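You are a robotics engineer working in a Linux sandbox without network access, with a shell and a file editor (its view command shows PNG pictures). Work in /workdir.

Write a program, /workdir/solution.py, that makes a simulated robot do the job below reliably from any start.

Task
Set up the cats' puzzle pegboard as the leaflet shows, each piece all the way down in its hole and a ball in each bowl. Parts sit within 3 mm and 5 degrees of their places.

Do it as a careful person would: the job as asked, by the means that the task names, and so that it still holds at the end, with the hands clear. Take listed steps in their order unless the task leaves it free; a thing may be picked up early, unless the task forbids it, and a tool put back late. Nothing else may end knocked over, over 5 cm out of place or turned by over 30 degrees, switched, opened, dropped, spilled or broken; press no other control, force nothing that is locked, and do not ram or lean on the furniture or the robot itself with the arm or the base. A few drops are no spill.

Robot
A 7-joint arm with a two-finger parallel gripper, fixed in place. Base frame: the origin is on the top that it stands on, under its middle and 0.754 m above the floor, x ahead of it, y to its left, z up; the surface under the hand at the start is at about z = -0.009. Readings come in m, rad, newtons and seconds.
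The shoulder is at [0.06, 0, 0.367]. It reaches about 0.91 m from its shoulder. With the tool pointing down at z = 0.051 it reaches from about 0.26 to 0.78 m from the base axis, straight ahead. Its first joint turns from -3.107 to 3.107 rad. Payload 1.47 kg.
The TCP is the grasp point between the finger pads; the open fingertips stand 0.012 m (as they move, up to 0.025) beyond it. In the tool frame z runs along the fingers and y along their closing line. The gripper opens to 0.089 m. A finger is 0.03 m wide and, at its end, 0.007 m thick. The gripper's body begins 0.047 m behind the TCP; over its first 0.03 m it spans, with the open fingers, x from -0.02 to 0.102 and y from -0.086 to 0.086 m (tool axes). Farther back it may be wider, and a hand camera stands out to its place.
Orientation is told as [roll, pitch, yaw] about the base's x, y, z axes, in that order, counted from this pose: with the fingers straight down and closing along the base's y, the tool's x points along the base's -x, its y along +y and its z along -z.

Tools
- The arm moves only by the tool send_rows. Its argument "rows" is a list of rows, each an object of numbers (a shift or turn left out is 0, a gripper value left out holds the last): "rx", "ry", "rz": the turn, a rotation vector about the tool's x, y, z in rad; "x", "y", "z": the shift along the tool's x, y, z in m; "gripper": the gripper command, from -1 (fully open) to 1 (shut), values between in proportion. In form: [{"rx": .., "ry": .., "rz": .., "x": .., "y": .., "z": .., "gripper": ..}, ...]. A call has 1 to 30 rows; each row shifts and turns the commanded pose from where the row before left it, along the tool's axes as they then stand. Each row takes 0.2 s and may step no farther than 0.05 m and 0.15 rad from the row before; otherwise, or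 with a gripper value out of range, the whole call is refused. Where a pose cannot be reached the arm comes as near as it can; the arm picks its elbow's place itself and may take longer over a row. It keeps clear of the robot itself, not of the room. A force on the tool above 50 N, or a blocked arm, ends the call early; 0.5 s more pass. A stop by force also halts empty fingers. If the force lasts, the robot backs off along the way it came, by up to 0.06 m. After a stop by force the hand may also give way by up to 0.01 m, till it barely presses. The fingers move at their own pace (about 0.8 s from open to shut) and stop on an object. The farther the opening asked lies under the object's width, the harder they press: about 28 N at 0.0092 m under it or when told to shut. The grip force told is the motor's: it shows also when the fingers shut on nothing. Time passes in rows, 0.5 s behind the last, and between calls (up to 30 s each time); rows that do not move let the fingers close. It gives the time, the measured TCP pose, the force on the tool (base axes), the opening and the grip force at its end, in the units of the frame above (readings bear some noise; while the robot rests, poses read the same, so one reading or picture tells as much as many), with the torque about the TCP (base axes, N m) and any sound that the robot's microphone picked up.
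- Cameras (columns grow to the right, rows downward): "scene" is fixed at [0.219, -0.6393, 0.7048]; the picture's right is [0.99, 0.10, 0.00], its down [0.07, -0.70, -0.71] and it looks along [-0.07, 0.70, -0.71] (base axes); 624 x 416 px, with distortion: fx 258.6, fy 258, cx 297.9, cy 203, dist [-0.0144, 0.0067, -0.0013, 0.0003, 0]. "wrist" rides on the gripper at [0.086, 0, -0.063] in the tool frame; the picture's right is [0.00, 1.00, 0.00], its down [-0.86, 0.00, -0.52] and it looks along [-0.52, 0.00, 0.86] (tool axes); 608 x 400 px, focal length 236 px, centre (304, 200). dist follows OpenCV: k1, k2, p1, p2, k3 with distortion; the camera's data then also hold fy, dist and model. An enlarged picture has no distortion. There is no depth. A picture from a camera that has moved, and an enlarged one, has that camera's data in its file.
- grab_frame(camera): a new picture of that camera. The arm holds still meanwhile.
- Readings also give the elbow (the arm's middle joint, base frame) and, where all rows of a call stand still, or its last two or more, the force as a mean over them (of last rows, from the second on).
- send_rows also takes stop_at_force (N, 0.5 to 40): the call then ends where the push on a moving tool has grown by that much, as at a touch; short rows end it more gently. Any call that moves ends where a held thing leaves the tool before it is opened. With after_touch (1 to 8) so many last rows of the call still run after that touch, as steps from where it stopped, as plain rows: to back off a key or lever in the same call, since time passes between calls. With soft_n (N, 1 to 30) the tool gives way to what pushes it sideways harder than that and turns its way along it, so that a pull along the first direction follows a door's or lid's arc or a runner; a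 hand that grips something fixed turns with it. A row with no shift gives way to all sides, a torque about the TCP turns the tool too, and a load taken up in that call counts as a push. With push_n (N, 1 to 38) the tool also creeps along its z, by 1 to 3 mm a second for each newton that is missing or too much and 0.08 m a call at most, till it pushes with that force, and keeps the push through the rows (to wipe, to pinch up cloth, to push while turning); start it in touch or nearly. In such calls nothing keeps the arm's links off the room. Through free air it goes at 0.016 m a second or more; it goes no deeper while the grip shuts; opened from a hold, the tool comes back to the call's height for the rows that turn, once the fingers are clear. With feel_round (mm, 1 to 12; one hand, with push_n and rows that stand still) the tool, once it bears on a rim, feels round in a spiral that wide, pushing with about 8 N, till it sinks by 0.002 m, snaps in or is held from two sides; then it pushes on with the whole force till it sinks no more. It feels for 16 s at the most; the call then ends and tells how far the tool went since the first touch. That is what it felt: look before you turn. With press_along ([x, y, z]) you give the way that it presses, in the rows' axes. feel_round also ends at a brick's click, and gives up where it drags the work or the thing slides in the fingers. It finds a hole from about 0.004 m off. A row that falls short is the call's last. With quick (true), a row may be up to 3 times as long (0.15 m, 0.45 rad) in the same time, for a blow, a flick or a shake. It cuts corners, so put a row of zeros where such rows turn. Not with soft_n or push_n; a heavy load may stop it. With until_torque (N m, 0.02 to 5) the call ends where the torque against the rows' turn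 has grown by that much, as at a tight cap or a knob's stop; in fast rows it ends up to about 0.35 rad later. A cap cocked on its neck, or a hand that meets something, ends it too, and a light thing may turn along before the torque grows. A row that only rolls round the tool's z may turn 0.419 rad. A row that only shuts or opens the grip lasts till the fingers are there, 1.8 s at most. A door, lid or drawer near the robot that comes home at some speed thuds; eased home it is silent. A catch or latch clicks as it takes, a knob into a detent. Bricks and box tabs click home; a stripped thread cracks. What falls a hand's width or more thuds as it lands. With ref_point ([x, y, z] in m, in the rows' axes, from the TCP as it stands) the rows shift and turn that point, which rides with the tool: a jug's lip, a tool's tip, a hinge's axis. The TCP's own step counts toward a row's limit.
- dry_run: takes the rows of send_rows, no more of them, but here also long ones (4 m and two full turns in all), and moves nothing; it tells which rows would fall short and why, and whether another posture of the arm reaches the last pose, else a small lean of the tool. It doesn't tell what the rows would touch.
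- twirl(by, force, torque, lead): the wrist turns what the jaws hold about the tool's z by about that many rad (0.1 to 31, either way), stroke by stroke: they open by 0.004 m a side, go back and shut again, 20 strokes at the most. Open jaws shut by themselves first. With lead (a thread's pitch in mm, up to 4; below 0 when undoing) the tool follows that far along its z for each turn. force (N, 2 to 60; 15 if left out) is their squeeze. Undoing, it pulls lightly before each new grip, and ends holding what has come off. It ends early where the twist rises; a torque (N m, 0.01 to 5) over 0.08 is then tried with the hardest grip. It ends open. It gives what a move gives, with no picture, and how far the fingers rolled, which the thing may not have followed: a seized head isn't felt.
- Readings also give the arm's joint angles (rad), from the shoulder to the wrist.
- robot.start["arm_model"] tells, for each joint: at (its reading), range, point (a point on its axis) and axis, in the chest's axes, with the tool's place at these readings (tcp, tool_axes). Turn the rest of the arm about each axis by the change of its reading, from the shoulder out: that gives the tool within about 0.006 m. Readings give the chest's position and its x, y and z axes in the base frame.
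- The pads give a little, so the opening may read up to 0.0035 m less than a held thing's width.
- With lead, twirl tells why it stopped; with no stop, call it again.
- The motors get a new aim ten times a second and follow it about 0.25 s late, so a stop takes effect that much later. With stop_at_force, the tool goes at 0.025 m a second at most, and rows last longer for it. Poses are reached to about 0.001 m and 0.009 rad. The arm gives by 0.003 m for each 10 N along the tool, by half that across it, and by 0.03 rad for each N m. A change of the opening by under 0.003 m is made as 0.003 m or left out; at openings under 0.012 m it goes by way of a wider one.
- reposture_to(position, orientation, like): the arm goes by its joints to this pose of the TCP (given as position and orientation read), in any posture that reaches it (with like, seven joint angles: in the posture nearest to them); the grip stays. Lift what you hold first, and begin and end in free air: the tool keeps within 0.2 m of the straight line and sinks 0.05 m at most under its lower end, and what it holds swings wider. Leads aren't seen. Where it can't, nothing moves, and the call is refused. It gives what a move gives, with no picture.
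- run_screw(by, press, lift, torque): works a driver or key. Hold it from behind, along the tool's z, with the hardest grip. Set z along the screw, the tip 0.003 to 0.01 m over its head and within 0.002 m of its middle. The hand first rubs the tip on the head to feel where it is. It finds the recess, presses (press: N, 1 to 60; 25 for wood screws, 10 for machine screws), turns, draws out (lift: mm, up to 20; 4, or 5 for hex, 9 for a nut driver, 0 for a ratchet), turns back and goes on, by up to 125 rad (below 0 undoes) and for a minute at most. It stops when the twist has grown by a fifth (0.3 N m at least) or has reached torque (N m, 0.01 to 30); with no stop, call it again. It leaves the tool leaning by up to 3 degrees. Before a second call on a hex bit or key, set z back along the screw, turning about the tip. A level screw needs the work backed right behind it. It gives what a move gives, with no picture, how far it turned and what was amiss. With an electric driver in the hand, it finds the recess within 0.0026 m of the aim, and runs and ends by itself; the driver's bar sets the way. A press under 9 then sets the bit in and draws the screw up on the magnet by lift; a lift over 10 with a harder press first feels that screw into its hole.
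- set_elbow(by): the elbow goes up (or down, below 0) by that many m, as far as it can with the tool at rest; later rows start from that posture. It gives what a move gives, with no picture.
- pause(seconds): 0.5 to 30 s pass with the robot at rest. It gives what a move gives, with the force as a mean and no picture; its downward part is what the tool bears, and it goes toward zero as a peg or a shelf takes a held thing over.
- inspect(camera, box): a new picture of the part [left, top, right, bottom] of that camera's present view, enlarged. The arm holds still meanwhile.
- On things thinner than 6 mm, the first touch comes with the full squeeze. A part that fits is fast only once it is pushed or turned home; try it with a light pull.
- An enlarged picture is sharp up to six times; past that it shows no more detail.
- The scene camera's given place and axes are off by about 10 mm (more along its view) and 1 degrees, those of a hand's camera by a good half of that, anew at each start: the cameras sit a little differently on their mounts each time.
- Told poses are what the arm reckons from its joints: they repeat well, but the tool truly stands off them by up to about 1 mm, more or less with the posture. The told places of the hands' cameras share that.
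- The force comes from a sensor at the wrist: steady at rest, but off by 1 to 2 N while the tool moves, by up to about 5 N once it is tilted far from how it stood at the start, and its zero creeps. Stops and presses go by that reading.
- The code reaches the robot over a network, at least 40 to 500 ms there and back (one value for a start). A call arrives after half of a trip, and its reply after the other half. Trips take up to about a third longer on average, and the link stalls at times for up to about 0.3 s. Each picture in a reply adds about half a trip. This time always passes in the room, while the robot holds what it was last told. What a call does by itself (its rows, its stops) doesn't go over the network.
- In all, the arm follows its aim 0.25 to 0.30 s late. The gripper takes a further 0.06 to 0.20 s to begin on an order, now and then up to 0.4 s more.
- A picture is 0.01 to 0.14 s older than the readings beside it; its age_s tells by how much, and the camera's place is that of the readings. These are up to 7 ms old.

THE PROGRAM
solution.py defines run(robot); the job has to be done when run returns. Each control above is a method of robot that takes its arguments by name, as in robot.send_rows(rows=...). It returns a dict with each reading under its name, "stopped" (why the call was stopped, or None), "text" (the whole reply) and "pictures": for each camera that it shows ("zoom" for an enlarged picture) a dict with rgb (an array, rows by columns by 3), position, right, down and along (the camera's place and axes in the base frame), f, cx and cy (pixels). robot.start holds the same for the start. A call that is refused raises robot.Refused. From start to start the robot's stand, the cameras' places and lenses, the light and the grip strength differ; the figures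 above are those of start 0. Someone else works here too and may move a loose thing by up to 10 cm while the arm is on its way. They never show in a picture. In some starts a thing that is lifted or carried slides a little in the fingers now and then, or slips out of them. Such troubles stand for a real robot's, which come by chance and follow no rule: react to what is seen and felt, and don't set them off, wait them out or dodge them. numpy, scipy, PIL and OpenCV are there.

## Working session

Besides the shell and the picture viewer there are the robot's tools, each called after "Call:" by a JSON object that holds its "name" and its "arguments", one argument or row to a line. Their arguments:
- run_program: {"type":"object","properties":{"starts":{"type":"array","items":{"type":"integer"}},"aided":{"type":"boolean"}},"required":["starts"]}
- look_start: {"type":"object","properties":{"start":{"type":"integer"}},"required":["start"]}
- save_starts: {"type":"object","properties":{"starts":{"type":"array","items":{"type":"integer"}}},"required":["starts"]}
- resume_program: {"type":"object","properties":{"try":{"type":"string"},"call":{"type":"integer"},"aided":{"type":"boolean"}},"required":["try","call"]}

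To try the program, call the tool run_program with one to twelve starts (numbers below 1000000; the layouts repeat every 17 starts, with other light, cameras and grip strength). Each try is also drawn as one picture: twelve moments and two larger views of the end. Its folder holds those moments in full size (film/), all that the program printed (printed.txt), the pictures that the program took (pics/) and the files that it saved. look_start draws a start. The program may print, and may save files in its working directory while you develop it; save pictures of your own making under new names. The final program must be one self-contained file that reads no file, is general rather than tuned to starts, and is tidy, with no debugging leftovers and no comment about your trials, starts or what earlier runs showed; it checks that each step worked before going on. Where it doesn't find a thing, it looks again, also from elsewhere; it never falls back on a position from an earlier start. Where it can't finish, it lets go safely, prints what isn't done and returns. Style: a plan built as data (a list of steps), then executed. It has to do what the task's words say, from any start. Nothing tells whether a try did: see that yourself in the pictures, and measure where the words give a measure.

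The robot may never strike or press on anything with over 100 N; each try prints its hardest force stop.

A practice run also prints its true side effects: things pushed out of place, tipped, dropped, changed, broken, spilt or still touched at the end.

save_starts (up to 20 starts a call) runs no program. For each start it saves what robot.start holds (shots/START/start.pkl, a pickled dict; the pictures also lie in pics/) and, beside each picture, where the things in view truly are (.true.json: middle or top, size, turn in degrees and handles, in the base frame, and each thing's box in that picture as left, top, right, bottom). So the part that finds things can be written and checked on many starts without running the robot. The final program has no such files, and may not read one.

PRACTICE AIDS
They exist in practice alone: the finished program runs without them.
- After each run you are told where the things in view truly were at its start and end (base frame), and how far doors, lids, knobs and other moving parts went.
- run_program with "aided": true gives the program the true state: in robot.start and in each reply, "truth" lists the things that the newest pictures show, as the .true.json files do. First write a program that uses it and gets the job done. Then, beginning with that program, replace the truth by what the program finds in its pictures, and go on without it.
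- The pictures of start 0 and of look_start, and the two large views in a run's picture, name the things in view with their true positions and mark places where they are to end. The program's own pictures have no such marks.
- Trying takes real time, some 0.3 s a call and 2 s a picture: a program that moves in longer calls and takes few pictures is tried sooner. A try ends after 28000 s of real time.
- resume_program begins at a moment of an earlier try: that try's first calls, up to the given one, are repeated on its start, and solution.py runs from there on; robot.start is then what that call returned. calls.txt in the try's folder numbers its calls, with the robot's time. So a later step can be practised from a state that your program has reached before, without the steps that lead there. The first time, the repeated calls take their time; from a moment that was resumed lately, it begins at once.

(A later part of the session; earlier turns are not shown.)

```bash
cd /workdir && sed 's/PRINT //' runs/011_start6/log.txt | cut -c1-150
```

```text
[4] transfer short cone cost [0.33 0.07 0.  ] pick [-1.81  0.38  0.04  0.    0.    0.26] drop [-0.9   0.24  0.05  0.    0.    0.  ]
[8] measure short cone 0.96 [-0.  -0.7] 0.0
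[10] gripped 0.0216 0.022 28.3 [0.17 0.18 0.09] [ 0.  -0.3 -0.4]
[16] sight board [-0.1 -0.2  0.2] | [-0.2 -0.3 -0. ] [ 0.  0. -0.] 0.84 | [-0.9 -0.3 -1.3] [ 0.  -1.5 -0. ] 0.85 
[18] short cone (0, 0) [-0.2  0.2 14.9] F -> [ 0.  -0.3  9. ] F[ 0.4  0.5 -0.1]
[21] short cone (0.7, 0) [ 1.   0.2 15.2] F -> [0.5 0.2 8.9] F[-0.4  0.   0.2]
[24] short cone (-0.7, 0) [-0.4 -0.3 14.8] F -> [-0.1 -0.2  9.4] F[ 0.8  0.3 -0.2]
[27] short cone (0, 0.7) [-0.2  0.2 14.4] F -> [-0.1  0.5  8.8] F[-0.1 -0.5  0.1]
[30] short cone (0, -0.7) [ 0.1 -1.  14.3] F -> [ 0.3 -0.4 10.8] F[-1.8  0.2  8. ]
[33] short cone (1.4, 0) [ 0.8 -0.2 15. ] F -> [ 0.6 -0.2  8.9] F[-0.9 -0.2  0.7]
[36] short cone (-1.4, 0) [-0.9 -0.1 14.6] F -> [-1.4 -0.1 11.6] F[-2.6 -0.2 12.9]
[39] short cone (0, 1.4) [-0.1  1.7 14.5] F -> [ 0.3  0.8 10.7] F[-0.8 -2.1  4.1]
[42] short cone (0, -1.4) [ 0.2 -2.  14.9] F -> [ 0.3 -1.2 10.6] F[-1.2  0.7  7.4]
[45] short cone (2.1, 0) [ 1.7 -0.3 14.5] F -> [ 1.8 -0.1 10.5] F[-1.9 -0.5  7.6]
[48] short cone (-2.1, 0) [-1.8 -0.3 15. ] F -> [-1.3  0.1 11.4] F[-0.9  1.   7.5]
[51] sight board [ 0.  -0.3  0.2] | [-0.8  0.  -0. ] [-0.  0.  0.] 0.88 | [-1.9  0.  -1.1] [ 0.  -0.2  0. ] 0.90 
[53] press 5 [15.4 -0.  11.4] F[-0.1  0.1  2.4]
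[54] press 7 [15.5  0.2 11.4] F[-1.9  0.1 12.5]
[55] press 9 [15.4  0.2  9.5] F[-2.5 -1.8 23.5]
[56] press 11 [15.5 -0.1  5.2] F[-3.4 -0.7 24.7]
[57] press 13 [16.1 -0.1  3.1] F[-2.1  1.  24.9]
[58] short 6.6 0.004 None
[60] sight board [ 0.2 -0.4  0.1] | [-2.1  0.1  0. ] [-0. -0. -0.] 0.39 | [-2.9  0.1  6.2] [ 0.  -3.6  0. ] 0.96 SLID
[62] sight board [ 0.3 -0.5  0.2] | [ 0.2  0.  -0. ] [ 0.  0. -0.] 0.97 | [0.1 0.  0.1] [0.  0.4 0. ] 0.98 
[67] poised [ 0.2 -1.  -0.1] [ 0.1 -0.3 -0. ]
[68] pushed 4 left 3.4 short 6.3 [-0.2 -0.6] [-0.1 -0.4  0.3]
[70] sight board [ 0.  -0.5  0.1] | [ 2.9 -0.1  2.3] [-0.  0. -0.] 0.97 | [ 1.6 -0.1  2.3] [0.  3.6 0. ] 0.97 SLID
[75] poised [ 0.2 -0.2  0. ] [ 0.2  0.5 -0.1]
[76] pushed 4 left 0.1 short 7.5 [-0.1  0.4] [ 0.3 -0.8  0. ]
[80] transfer toadstool peg cost [0. 0. 0.] pick [0.28 0.28 0.05 0.   0.   0.  ] drop [-0.38  0.23  0.06  0.    0.    0.79]
[84] measure toadstool peg 1.0 [0. 0.] 0.0
[86] gripped 0.0396 0.04 27.2 [-0.31  0.2   0.46] [0.  0.1 0.2]
[92] sight board [ 0.2 -0.1 -0.2] | [ 0.4 -0.  -0. ] [-0. -0. -0.] 0.83 | [-0.1  0.  -1.2] [-0.  -0.6 -0. ] 0.85 
[94] toadstool peg (0, 0) [ 0.3 -1.3 15.4] F -> [ 0.7 -0.9 11.4] F[-2.5  3.2 18.4]
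[97] toadstool peg (0.7, 0) [ 0.1  0.2 15.5] F -> [ 0.5 -0.2  9.4] F[ 0.1  0.  -0.2]
[100] toadstool peg (-0.7, 0) [-1.1  0.3 15.1] F -> [-0.1  0.1 11. ] F[0.5 2.2 9.6]
[103] toadstool peg (0, 0.7) [ 0.8  1.1 15.6] F -> [ 0.8  0.5 10.9] F[-2.2  0.7 14.6]
[106] toadstool peg (0, -0.7) [ 0.3 -0.9 15.6] F -> [ 0.7 -0.9 10.7] F[-0.8  2.9 14.2]
[109] toadstool peg (1.4, 0) [ 1.2 -0.5 15.2] F -> [ 2.4 -0.6 11. ] F[-1.7  2.7 17.4]
[112] toadstool peg (-1.4, 0) [-0.9  0.5 15.8] F -> [ 0.9 -0.8 11.7] F[ 0.3  2.  18. ]
[115] toadstool peg (0, 1.4) [ 0.2  1.2 14.6] F -> [ 2.3  0.8 11.4] F[ 1.   1.8 14.3]
[118] toadstool peg (0, -1.4) [-0.2 -1.  15.6] F -> [ 2.5 -1.9 11.2] F[ 1.7  3.6 13.9]
[121] toadstool peg (2.1, 0) [ 2.3  0.4 15.3 -> [ 3.3 -0.  10.5] F[ 1.7 -0.1  2. ]
[124] toadstool peg (-2.1, 0) [-1.3 -0.5 15.8] F -> [-0.1 -0.8 11. ] F[ 0.2  2.2 12.6]
[127] sight board [ 0.4 -0.1 -0.1] | [ 0.3 -0.1  0. ] [0. 0. 0.] 0.79 | [-4.  -0.1  0.5] [0.  5.4 0. ] 0.81 SLID
[129] press 5 [15.3  0.1 11.2] F[0.  0.6 2.1]
[130] press 7 [16.6 -0.3 11. ] F[-0.1  2.5 16. ]
[131] press 9 [18.5 -0.9  8.2] F[ 3.6  3.2 24.9]
[132] press 11 [14.1 -0.7  4.6] F[ 3.   1.1 22.1]
[133] press 13 [13.8 -0.7  2. ] F[ 1.8  0.2 23. ]
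[134] short 6.1 0.013 None
[136] sight board [ 0.4 -0.3 -0. ] | [-0.2 -0.2 -0. ] [ 0. -0. -0.] 0.21 | [-2.5 -0.3  9.3] [ 0.   3.6 -0. ] 0.83 SLID
[138] sight board [ 0.1 -0.4 -0.1] | [-0.2  0.1  0. ] [-0.  0.  0.] 0.81 | [-0.8  0.1 -0.1] [-0.   0.6  0. ] 0.81 
[139] poised [-0.1  0.3  0.6] [-0.  -0.2 -0.1]
[140] pushed 4 left -0.9 short 0.0 [-0.2 -0.5] [0.3 0.1 2.1]
[144] transfer paw bowl cost [0. 0. 0.] pick [0.11 0.33 0.05 0.   0.   0.  ] drop [-0.19  0.33  0.05  0.    0.    0.  ]
[148] measure paw bowl 0.98 [0.6 0.1] 0.0
[151] gripped 0.0535 0.054 27.8 [-0.19  0.2   0.17] [0.  0.2 0.3]
[157] sight board [ 0.3 -0.7  0.1] | [ 0.3 -0.1 -0. ] [ 0. -0.  0.] 0.87 | [-1.8 -0.1 -1.2] [0.  1.9 0. ] 0.87 SLID
[159] paw bowl (0, 0) [-1.   0.7 14.8] F -> [0.2 0.1 9. ] F[ 0.8 -0.5  3. ]
[162] paw bowl (0.7, 0) [-0.1 -0.2 14.7] F -> [-0.7 -0.1  8.6] F[ 0.3  0.2 -0.5]
[165] paw bowl (-0.7, 0) [-1.6  0.4 14.9] F -> [-0.7  0.1  9.4] F[ 1.8 -1.1  0.3]
[168] paw bowl (0, 0.7) [-0.8  0.9 14.4] F -> [-0.8  0.2 10.8] F[-2.5 -1.6  6.4]
[171] paw bowl (0, -0.7) [-1.2 -0.4 14.8 -> [-1.3 -0.6  8.6] F[-0.   0.4 -0.2]
[174] paw bowl (1.4, 0) [ 0.7  0.4 14.7] F -> [ 0.4  0.5 11.4] F[-3.   0.4  9.9]
[177] paw bowl (-1.4, 0) [-1.  -0.1 14.8] F -> [-1.3 -0.1  8.7] F[ 0.3  0.1 -0.5]
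[180] paw bowl (0, 1.4) [-0.1  0.4 14.8] F -> [-0.5  0.3 10.9] F[-1.7 -1.   5.4]
[183] paw bowl (0, -1.4) [-0.3 -1.5 15.2] F -> [-0.1 -1.6 11.5] F[-1.5  0.7  6.4]
[186] paw bowl (2.1, 0) [ 2.4  0.  16.2 -> [ 2.1  0.3 12.1] F[-3.   0.2  9.3]
[189] paw bowl (-2.1, 0) [-1.9  0.7 15.5] F -> [-0.9  0.4 10.9] F[ 0.5 -0.2  2.4]
[192] sight board [ 0.2 -0.8  0.5] | [ 0.2 -0.  -0.1] [ 0.  -0.1  0. ] 0.82 | [-0.5  0.1 -0.8] [ 0.  -0.5  0. ] 0.84 
[194] press 5 [16.   0.2 12.2] F[-1.   0.5  3.1]
[195] press 7 [17.4  0.3 11.9] F[-1.1 -0.7 12.4]
[196] press 9 [17.7  0.1  8.6] F[-0.3  2.3 17.1]
[197] press 11 [17.1  0.2  6.1] F[ 1.8  2.5 22.8]
[198] press 13 [13.5 -0.3  1. ] F[ 1.2  1.1 20.3]
[199] short 11.6 0.021 None
[201] sight board [-0.1 -0.9  0.2] | [-0.1 -0.2  0. ] [0. 0. 0.] 0.18 | [ 0.4 -0.1 10. ] [ 0.  -1.9  0. ] 0.90 SLID
[203] sight board [ 0.1 -0.9  0.2] | [ 0.1 -0.  -0. ] [ 0. -0. -0.] 0.86 | [0.3 0.  0.1] [ 0.  -0.4  0. ] 0.86 
[205] poised [ 0.4  0.  -0.1] [ 0.2 -0.1  0.1]
[206] pushed 4 left 9.0 short 0.7 [-0.6  0.5] [-0.5  0.4  0.4]
[208] sight board [-0.1 -0.8 -0.1] | [ 1.9 -0.4  1.9] [-0. -0.  0.] 0.87 | [ 3.8 -0.3  1.9] [ 0.  -3.2 -0. ] 0.84 SLID
[214] poised [ 0.7 -0.3 -0.3] [-0.1 -0.  -0. ]
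[215] pushed 4 left 7.4 short 3.3 [ 1.3 -0.6] [ 0.7 -0.4 -1.1]
[217] sight board [ 0.1 -0.8  0.2] | [ 2.  -0.5  1.4] [-0.  -0.1  0. ] 0.80 | [ 2.2 -0.2  1.4] [ 0. -3.  0.] 0.89 SLID
[218] its peg did not find the hole
[220] real 451 cpu 6
```

```bash
cd /workdir && wc -l src/*.py dev/*.py && cat src/10_models.py src/20_arm.py
```

```text
   331 src/10_models.py
   108 src/20_arm.py
   205 src/30_board.py
   171 src/40_pieces.py
   102 src/45_leaflet.py
   127 src/50_plan.py
   178 src/55_grasp.py
   416 src/60_job.py
    57 dev/base.py
    62 dev/cal0.py
    15 dev/e1.py
     6 dev/e2.py
    25 dev/e3.py
    32 dev/e4.py
    29 dev/e5.py
    27 dev/e6.py
    22 dev/kit.py
    11 dev/lint.py
    28 dev/rec.py
     9 dev/show.py
    14 dev/simplan.py
    40 dev/tail.py
    13 dev/viz.py
  2028 total
"""Sets up the cats' puzzle pegboard as its leaflet shows.

The hand camera is calibrated on the board's holes and then reads the leaflet's plan view.
That gives a list of steps, each a set of places to fill. Every piece is found by its colour
and outline, measured again in the fingers, eased into its hole by touch and checked by sight.
Poses are 4 x 4 matrices in the base frame; lengths are in metres.
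"""
import itertools
from collections import Counter
from dataclasses import dataclass, field, replace
from functools import cached_property, lru_cache

import cv2
import numpy as np
from scipy.ndimage import gaussian_filter1d, map_coordinates
from scipy.optimize import least_squares
from scipy.spatial import ConvexHull
from scipy.spatial.transform import Rotation

# ---------------------------------------------------------------- geometry

MM = 0.001
X, Y, Z = np.eye(3)
norm = np.linalg.norm


def turn(vector):
    return cv2.Rodrigues(np.array(vector, float))[0]


def turn_vector(rotation):
    return Rotation.from_matrix(rotation).as_rotvec()


def turn_between(a, b):
    """The smallest turn, as a vector, that takes the unit vector a to the unit vector b."""
    axis = np.cross(a, b)
    if norm(axis) < 1e-9:
        return np.zeros(3) if a @ b > 0 else np.pi * unit(np.cross(a, a + X + 2 * Y))
    return unit(axis) * np.arctan2(norm(axis), a @ b)


def unit(vector):
    return vector / max(norm(vector), 1e-12)


def wrap(angle):
    return (angle + np.pi) % (2 * np.pi) - np.pi


def frame(position=(0, 0, 0), rotation=np.eye(3)):
    pose = np.eye(4)
    pose[:3, :3], pose[:3, 3] = rotation, position
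    return pose


def inverse(pose):
    return frame(-pose[:3, :3].T @ pose[:3, 3], pose[:3, :3].T)


def apply(pose, points):
    return np.asarray(points) @ pose[:3, :3].T + pose[:3, 3]


def shifted(pose, shift):
    return frame(pose[:3, 3] + shift, pose[:3, :3])


def nudged(pose, change):
    """The pose shifted and turned along its own axes by six numbers."""
    return pose @ frame(change[:3], turn(change[3:6]))


def apart(a, b):
    """Distance and angle between two poses."""
    return norm(a[:3, 3] - b[:3, 3]), norm(turn_vector(a[:3, :3].T @ b[:3, :3]))


def box(xs, ys, zs):
    return np.array(list(itertools.product(xs, ys, zs)), float)


def box_distance(points, low, high):
    beyond = np.maximum(np.asarray(low) - points, points - np.asarray(high))
    return norm(np.maximum(beyond, 0), axis=-1) + np.minimum(beyond.max(axis=-1), 0)


def lathe(profile, x=0.0, sides=32):
    """Corners of a round convex part, from (radius, height) pairs in millimetres."""
    angles = np.arange(sides) * 2 * np.pi / sides
    return MM * np.array([(x + r * np.cos(a), r * np.sin(a), z) for r, z in profile for a in angles])


def faces(corners):
    """The planes that bound a convex part, as outward normal and offset."""
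    return np.unique(ConvexHull(corners).equations.round(5), axis=0)


def pierced(planes, start, ends):
    """Which of the lines from one start to these ends pass through a convex part."""
    a, b = planes[:, :3] @ start + planes[:, 3], ends @ planes[:, :3].T + planes[:, 3]
    crossing = a / np.where(a == b, 1e-12, a - b)
    return np.where(a >= b, crossing, 0).max(axis=1, initial=0) < np.where(a < b, crossing, 1).min(axis=1, initial=1)


def surface_points(corners, spacing):
    """Points spread over the surface of a convex part."""
    points = [corners]
    for a, b, c in corners[ConvexHull(corners).simplices]:
        n = int(max(norm(b - a), norm(c - a), norm(c - b)) / spacing) + 1
        i, j = np.nonzero(np.add.outer(np.arange(n + 1), np.arange(n + 1)) <= n)
        points.append(a + np.outer(i / n, b - a) + np.outer(j / n, c - a))
    points = np.vstack(points)
    points = points[np.argsort(-norm(points - corners.mean(axis=0), axis=1))]
    return points[np.unique(np.round(points / spacing), axis=0, return_index=True)[1]]


# ---------------------------------------------------------------- the kit

PITCH = 0.04
COLUMNS, ROWS = 8, 5
# The board's frame lies on its top, amid the holes, with y pointing away from the paw stripe.
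HOLES = PITCH * box(np.arange(COLUMNS) - 3.5, np.arange(ROWS) - 2, [0])
BOARD_LOW, BOARD_HIGH = np.array([-0.17, -0.124, -0.016]), np.array([0.17, 0.11, 0.0])
STRIPE_Y = -0.111
ROUGH_LEVEL = 0.018
PEG_LENGTH = 0.012
BALL_RADIUS, BALL_IN_BOWL = 0.015, 0.033
PEG = [(4, 0), (5, 1.5), (5, 12)]
# The leaflet's frame is that of the board in its plan view.
PRINT_SCALE = 0.399
LEAFLET_LOW, LEAFLET_HIGH = (-0.345, -0.08, -0.3), (0.093, 0.243, 0.006)


@dataclass(frozen=True)
class Colour:
    """A range of hue (degrees) and saturation, in a picture that is balanced on the cream board."""
    hue: float
    tolerance: float
    palest: float
    deepest: float = 1.1


CREAM = np.array([1.0, 0.97, 0.895])
ORANGE, BLUE, GREEN, YELLOW = Colour(23, 10, 0.64), Colour(220, 20, 0.3), Colour(108, 32, 0.24), Colour(47, 9, 0.56)
RED, TEAL, PINK, PURPLE = Colour(2, 10, 0.53), Colour(172, 28, 0.25), Colour(346, 18, 0.2, 0.6), Colour(275, 25, 0.25)


class Kind:
    """A sort of piece, made of convex parts. Its frame has z up and lies level with the peg's foot.

    The waist is the straight band that the fingers take: its width, lowest and highest level.
    """

    def __init__(self, name, colour, painted, pegs=(0.0,), waist=None, unpainted=()):
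        self.name, self.colour, self.pegs, self.waist = name, colour, pegs, waist
        self.is_long = len(pegs) > 1
        self.painted = list(painted)
        self.parts = self.painted + list(unpainted)
        self.corners = np.vstack(self.parts)
        self.low, self.high = self.corners.min(axis=0), self.corners.max(axis=0)
        self.middle = (self.low + self.high) / 2
        self.size = norm(self.corners - self.middle, axis=1).max()
        self.planes = [faces(part) for part in self.parts]

    @cached_property
    def points(self):
        points = np.vstack([surface_points(part, 0.005) for part in self.parts])
        return points[np.unique(np.round(points / 0.004), axis=0, return_index=True)[1]]

    @cached_property
    def core(self):
        """Points well inside the painted parts."""
        return np.vstack([0.7 * surface_points(part, 0.008) + 0.3 * part.mean(axis=0) for part in self.painted])

    @cached_property
    def rests(self):
        """The different poses in which the piece can lie on level ground."""
        volumes = [ConvexHull(part).volume for part in self.parts]
        weight = np.average([part.mean(axis=0) for part in self.parts], axis=0, weights=volumes)
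        hull, rests = faces(self.corners), []
        for plane in hull[np.argsort(-hull @ np.r_[weight, 1])]:
            down = plane[:3]
            stable = (hull @ np.r_[weight - (plane @ np.r_[weight, 1]) * down, 1]).max() < 0.0003
            if stable and all(abs(down[2] + rest[2, 2]) > 0.15 for rest in rests):
                rests.append(frame(-plane[3] * Z, turn(turn_between(unit(down), -Z))))
        return rests

    def distance(self, points):
        """Least distance from points in the piece's frame to the piece; exact only close by."""
        rough = box_distance(points, self.low, self.high)
        near = points[rough < 0.012]
        if not len(near):
            return rough.min(initial=1.0)
        return min((near @ planes[:, :3].T + planes[:, 3]).max(axis=1).min() for planes in self.planes)


def chained(sections):
    """Convex parts between successive cross-sections (in millimetres), standing on two pegs."""
    return [MM * np.vstack(pair) for pair in zip(sections, sections[1:])] + [lathe(PEG, x, 16) for x in (-40, 40)]


def rib_wave(x):
    return 0.004 * np.sin(2 * np.pi * x / PITCH)


TUNNEL = Kind("arched tunnel", ORANGE, chained([
    [(a * np.cos(t), y, 12 + b * np.sin(t)) for a, b in ((46, 48), (34, 43)) for y in (-20, 20)]
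    for t in np.linspace(0, np.pi, 17)]), pegs=(-PITCH, PITCH))
RIB = Kind("wavy rib", BLUE, chained([
    box([x], rib_wave(x * MM) / MM + np.array([-6, 6]), (12, 40))
    for x in range(-50, 51, 5)]), pegs=(-PITCH, PITCH))
TALL_CONE = Kind("tall cone", GREEN, [lathe([(11, 12), (11, 36), (7.3, 64), (5, 68)]), lathe(PEG)],
                 waist=(0.022, 0.012, 0.036))
SHORT_CONE = Kind("short cone", YELLOW, [lathe([(11, 12), (11, 30), (7.5, 40), (5, 44)]), lathe(PEG)],
                  waist=(0.022, 0.012, 0.030))
TOADSTOOL = Kind("toadstool peg", RED, [lathe([(20, 38), (20, 49), (15, 56), (6, 60)])],
                 waist=(0.040, 0.038, 0.049), unpainted=[lathe([(10, 12), (10, 38)]), lathe(PEG)])
BOWL = Kind("paw bowl", TEAL, [lathe([(18, 15.5), (27, 29.5), (27, 46)]), lathe([(18, 12), (18, 15.5)]), lathe(PEG)],
            waist=(0.054, 0.030, 0.046))
BALL = Kind("rattle ball", PINK, [lathe([(15 * np.sin(t), 15 * np.cos(t)) for t in np.linspace(0.1, np.pi - 0.1, 15)])],
            pegs=())
KINDS = (TUNNEL, RIB, TALL_CONE, SHORT_CONE, TOADSTOOL, BOWL, BALL)
COLLAR = Kind("collar", None, [lathe([(11, 0), (11, 12)], sides=16)])
BOARD = Kind("pegboard", None, [box(*zip(BOARD_LOW, BOARD_HIGH))])


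@dataclass(eq=False)
class Piece:
    kind: Kind
    pose: np.ndarray
    failures: int = 0

    @property
    def middle(self):
        return apply(self.pose, self.kind.middle)

    @property
    def is_upright(self):
        return self.pose[2, 2] > 0.995


# ---------------------------------------------------------------- the robot's build

SHOULDER = np.array([0.06, 0.0, 0.367])
UPPER_ARM, FOREARM, WRIST_TO_TCP = np.array([0.0525, 0.293]), np.array([-0.0775, 0.3425]), (0.076, 0.2468)
PLATE_LOW, PLATE_HIGH = (-0.16, -0.13, 0.07), (0.14, 0.13, 0.102)
POINTING_DOWN = np.diag([-1.0, 1.0, -1.0])
CAMERA_OUTWARD = np.diag([1.0, -1.0, -1.0])
CAMERA_MOUNT = frame((0.087, 0.0, -0.063), turn(-0.543 * Y) @ turn(np.pi / 2 * Z))
FULL_OPENING = 0.0888
PAD_HALF_WIDTH, PAD_LENGTH = 0.015, 0.036


def bearing_of(point):
    return np.arctan2(point[1], point[0] - SHOULDER[0])


def fingertip(gap):
    """How far the fingertips stand beyond the TCP at this opening."""
    return np.sqrt(0.055 ** 2 - (gap / 2 - 0.009) ** 2) - 0.030


def finger_parts(gap):
    """Convex parts of both fingers in the tool frame; the two pads come first."""
    h, t = gap / 2, fingertip(gap)
    swing = np.arcsin((h - 0.009) / 0.055) + 0.466
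    knuckle = (0.035 + 0.058 * np.sin(swing), -0.091 + 0.058 * np.cos(swing))
    outlines = [
        (0.0155, [(h, t), (h + 0.007, t), (h + 0.007, t - 0.042), (h, t - 0.042)]),
        (0.010, [(h + 0.007, t - 0.008), (h + 0.013, t - 0.008), (h + 0.013, t - 0.042), (h + 0.007, t - 0.042)]),
        (0.015, [(h + 0.004, t - 0.042), (h + 0.017, t - 0.039), (h + 0.034, t - 0.057), (0.035, -0.06), (0.016, -0.06)]),
        (0.008, [(h + 0.026, t - 0.054), knuckle, (0.05, -0.1), (0.035, -0.06)])]
    return [np.array([(x, side * y, z) for x in (-half, half) for y, z in outline])
            for half, outline in outlines for side in (-1, 1)]


@lru_cache(maxsize=None)
def finger_faces(gap_mm):
    return [faces(part) for part in finger_parts(gap_mm * MM)]


@lru_cache(maxsize=None)
def housing_points():
    body = np.vstack([box((-x, x), (-y, y), [z]) for x, y, z in
                      ((0.02, 0.048, -0.047), (0.027, 0.053, -0.06), (0.038, 0.052, -0.15))])
    camera = apply(CAMERA_MOUNT, box((-0.018, 0.018), (-0.017, 0.017), (-0.028, 0.004)))
    bracket = np.vstack([box([x], (-0.007, 0.007), (z - 0.008, z + 0.008)) for x, z in ((0.03, -0.125), (0.09, -0.08))])
    parts = [body, bracket, box((-0.056, -0.03), (-0.016, 0.016), (-0.125, -0.078)),
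             lathe([(42, -150), (46, -280)], sides=16)]
    return np.vstack([surface_points(part, 0.012) for part in parts] + [surface_points(camera, 0.007)])


@lru_cache(maxsize=None)
def hand_points(gap_mm, pads=True):
    """Surface points of the whole hand in the tool frame."""
    fingers = finger_parts(gap_mm * MM)[0 if pads else 2:]
    return np.vstack([surface_points(part, 0.006) for part in fingers] + [housing_points()])


def posture(tool):
    """The arm's easiest way to hold this tool pose as (strain, wrist centre, last joint), or None."""
    last = np.linspace(-2.9, 2.9, 117)
    cos, sin = np.cos(last)[:, None], np.sin(last)[:, None]
    x, y, z, tcp = tool[:3].T
    bend_axis = -sin * x - cos * y
    wrist = tcp + WRIST_TO_TCP[0] * (sin * y - cos * x) - WRIST_TO_TCP[1] * z
    span = norm(wrist - SHOULDER, axis=1)
    ahead = (wrist - SHOULDER) / span[:, None]
    a, b = norm(UPPER_ARM), norm(FOREARM)
    droop = np.arccos(np.clip((span ** 2 + b * b - a * a) / (2 * span * b), -1, 1)) - np.arctan2(*FOREARM)
    along = np.sum(ahead * bend_axis, axis=1)
    across = bend_axis - along[:, None] * ahead
    length = np.maximum(norm(across, axis=1), 1e-9)
    across /= length[:, None]
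    share = -along / np.tan(droop) / length
    below = share[:, None] * across + np.sqrt(np.maximum(1 - share ** 2, 0))[:, None] * np.cross(across, ahead)
    level = np.cross(Z, ahead)
    swivel = np.arccos(np.clip(np.sum(np.cross(ahead, below) * level, axis=1) / norm(level, axis=1), -1, 1))
    forearm = np.cos(droop)[:, None] * ahead + np.sin(droop)[:, None] * below
    bend = np.arctan2(np.sum(np.cross(forearm, z) * bend_axis, axis=1), forearm @ z)
    possible = ((span > 0.142) & (span < a + b - 0.001) & (abs(share) < 1) & (swivel < 0.9)
                & (bend > -1.45) & (bend < 2.6) & (norm((wrist - SHOULDER)[:, :2], axis=1) > 0.11))
    if not possible.any():
        return None
    strain = (0.5 * swivel ** 2 + 15 * np.maximum(span - 0.625, 0) + 15 * np.maximum(0.17 - span, 0)
              + 0.5 * np.maximum(abs(last) - 2.0, 0) + 0.02 * abs(last))
    best = np.argmin(np.where(possible, strain, np.inf))
    return strain[best], wrist[best], last[best]


# ---------------------------------------------------------------- moving the arm

class Setback(Exception):
    """Something did not go as planned; the message says what."""


def grip_command(gap):
    return float(np.clip(1 - 2 * gap / FULL_OPENING, -1, 1))


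class Arm:
    """Moves the tool through poses and keeps track of the pose that is commanded."""

    def __init__(self, robot):
        self.robot = robot
        self.reading = robot.start
        self.goal = self.pose

    @property
    def pose(self):
        rotation = Rotation.from_euler("xyz", self.reading["orientation"]).as_matrix()
        return frame(self.reading["position"], rotation @ POINTING_DOWN)

    @property
    def gap(self):
        return min(max(self.reading["finger_gap"], 0.0), FULL_OPENING)

    @property
    def force(self):
        return np.array(self.reading.get("mean force", self.reading["wrist_force"]))

    def rows(self, poses, step, swing):
        """Rows that lead straight from pose to pose, each with the pose at its end."""
        rows, here = [], self.goal
        for pose in poses:
            shift, twist = pose[:3, 3] - here[:3, 3], turn_vector(here[:3, :3].T @ pose[:3, :3])
            count = int(max(norm(shift) / step, norm(twist) / swing)) + 1
            for _ in range(count):
                change = np.r_[here[:3, :3].T @ shift, twist] / count
                here = nudged(here, change)
                rows.append((dict(zip(("x", "y", "z", "rx", "ry", "rz"), change.tolist())), here))
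        return rows

    def can_follow(self, poses, gap=None):
        rows = [row for row, _ in self.rows(poses, 1.0, 1.0)]
        if len(rows) > 30:
            return self.can_follow(poses[::-2][::-1], gap)
        if gap is not None:
            rows[0]["gripper"] = grip_command(gap)
        try:
            text = self.robot.dry_run(rows=rows)["text"]
            if "fall short" in text: dbg("dry", len(rows), text)  #DBG
            return "fall short" not in text
        except self.robot.Refused as e:
            dbg("dry refused", e)  #DBG
            return False

    def follow(self, poses, step=0.04, swing=0.14, **options):
        """Goes through the poses; tells whether the last one was reached without a stop."""
        rows = self.rows(poses, step, swing)
        for first in range(0, len(rows), 30):
            batch = rows[first:first + 30]
            self.reading = self.robot.send_rows(rows=[row for row, _ in batch], **options)
            self.goal = batch[-1][1]
            distance, angle = apart(self.goal, self.pose)
            if self.reading["stopped"] or distance > 0.002 or angle > 0.02:
                self.goal = self.pose
            if self.reading["stopped"] or distance > 0.005 or angle > 0.04:
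                if "as much as" not in str(self.reading["stopped"]): dbg("short", round(distance * 1000, 1), round(angle, 3), self.reading["stopped"])  #DBG
                return False
        return True

    def settle(self, pose, point=(0, 0, 0), tolerance=0.0004):
        """Trims the command until a point of the tool stands where this pose puts it."""
        for _ in range(4):
            miss = apply(pose, point) - apply(self.pose, point)
            twist = turn_vector(pose[:3, :3] @ self.pose[:3, :3].T)
            twist *= norm(twist) > 0.011
            if norm(miss * (1, 1, 0.3)) < tolerance and not twist.any():
                break
            rotation = turn(0.8 * twist) @ self.goal[:3, :3]
            self.follow([frame(apply(self.goal, point) + 0.8 * miss - rotation @ point, rotation)], step=0.005)

    def grip(self, gap):
        self.reading = self.robot.send_rows(rows=[{"gripper": grip_command(gap)}] + [{"x": 0.0}] * 3)

    def raise_elbow(self):
        try:
            self.reading = self.robot.set_elbow(by=0.2)
        except self.robot.Refused:
            return
        self.goal = self.pose

    def unwind(self, pose):
        """Goes by the joints to a pose in free air, with the elbow up and the wrist untwisted."""
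        bearing = np.arctan2(pose[1, 3], pose[0, 3] - SHOULDER[0])
        like = [float(bearing), -0.4, 0.0, 2.5, 0.0, 1.0, float(posture(pose)[2])]
        orientation = Rotation.from_matrix(pose[:3, :3] @ POINTING_DOWN).as_euler("xyz")
        try:
            self.reading = self.robot.reposture_to(position=pose[:3, 3].tolist(), orientation=orientation.tolist(), like=like)
        except self.robot.Refused as e:
            dbg("unwind refused", e)  #DBG
            return False
        arrived = apart(pose, self.pose)[0] < 0.005
        self.goal = pose if arrived else self.pose
        return arrived
```

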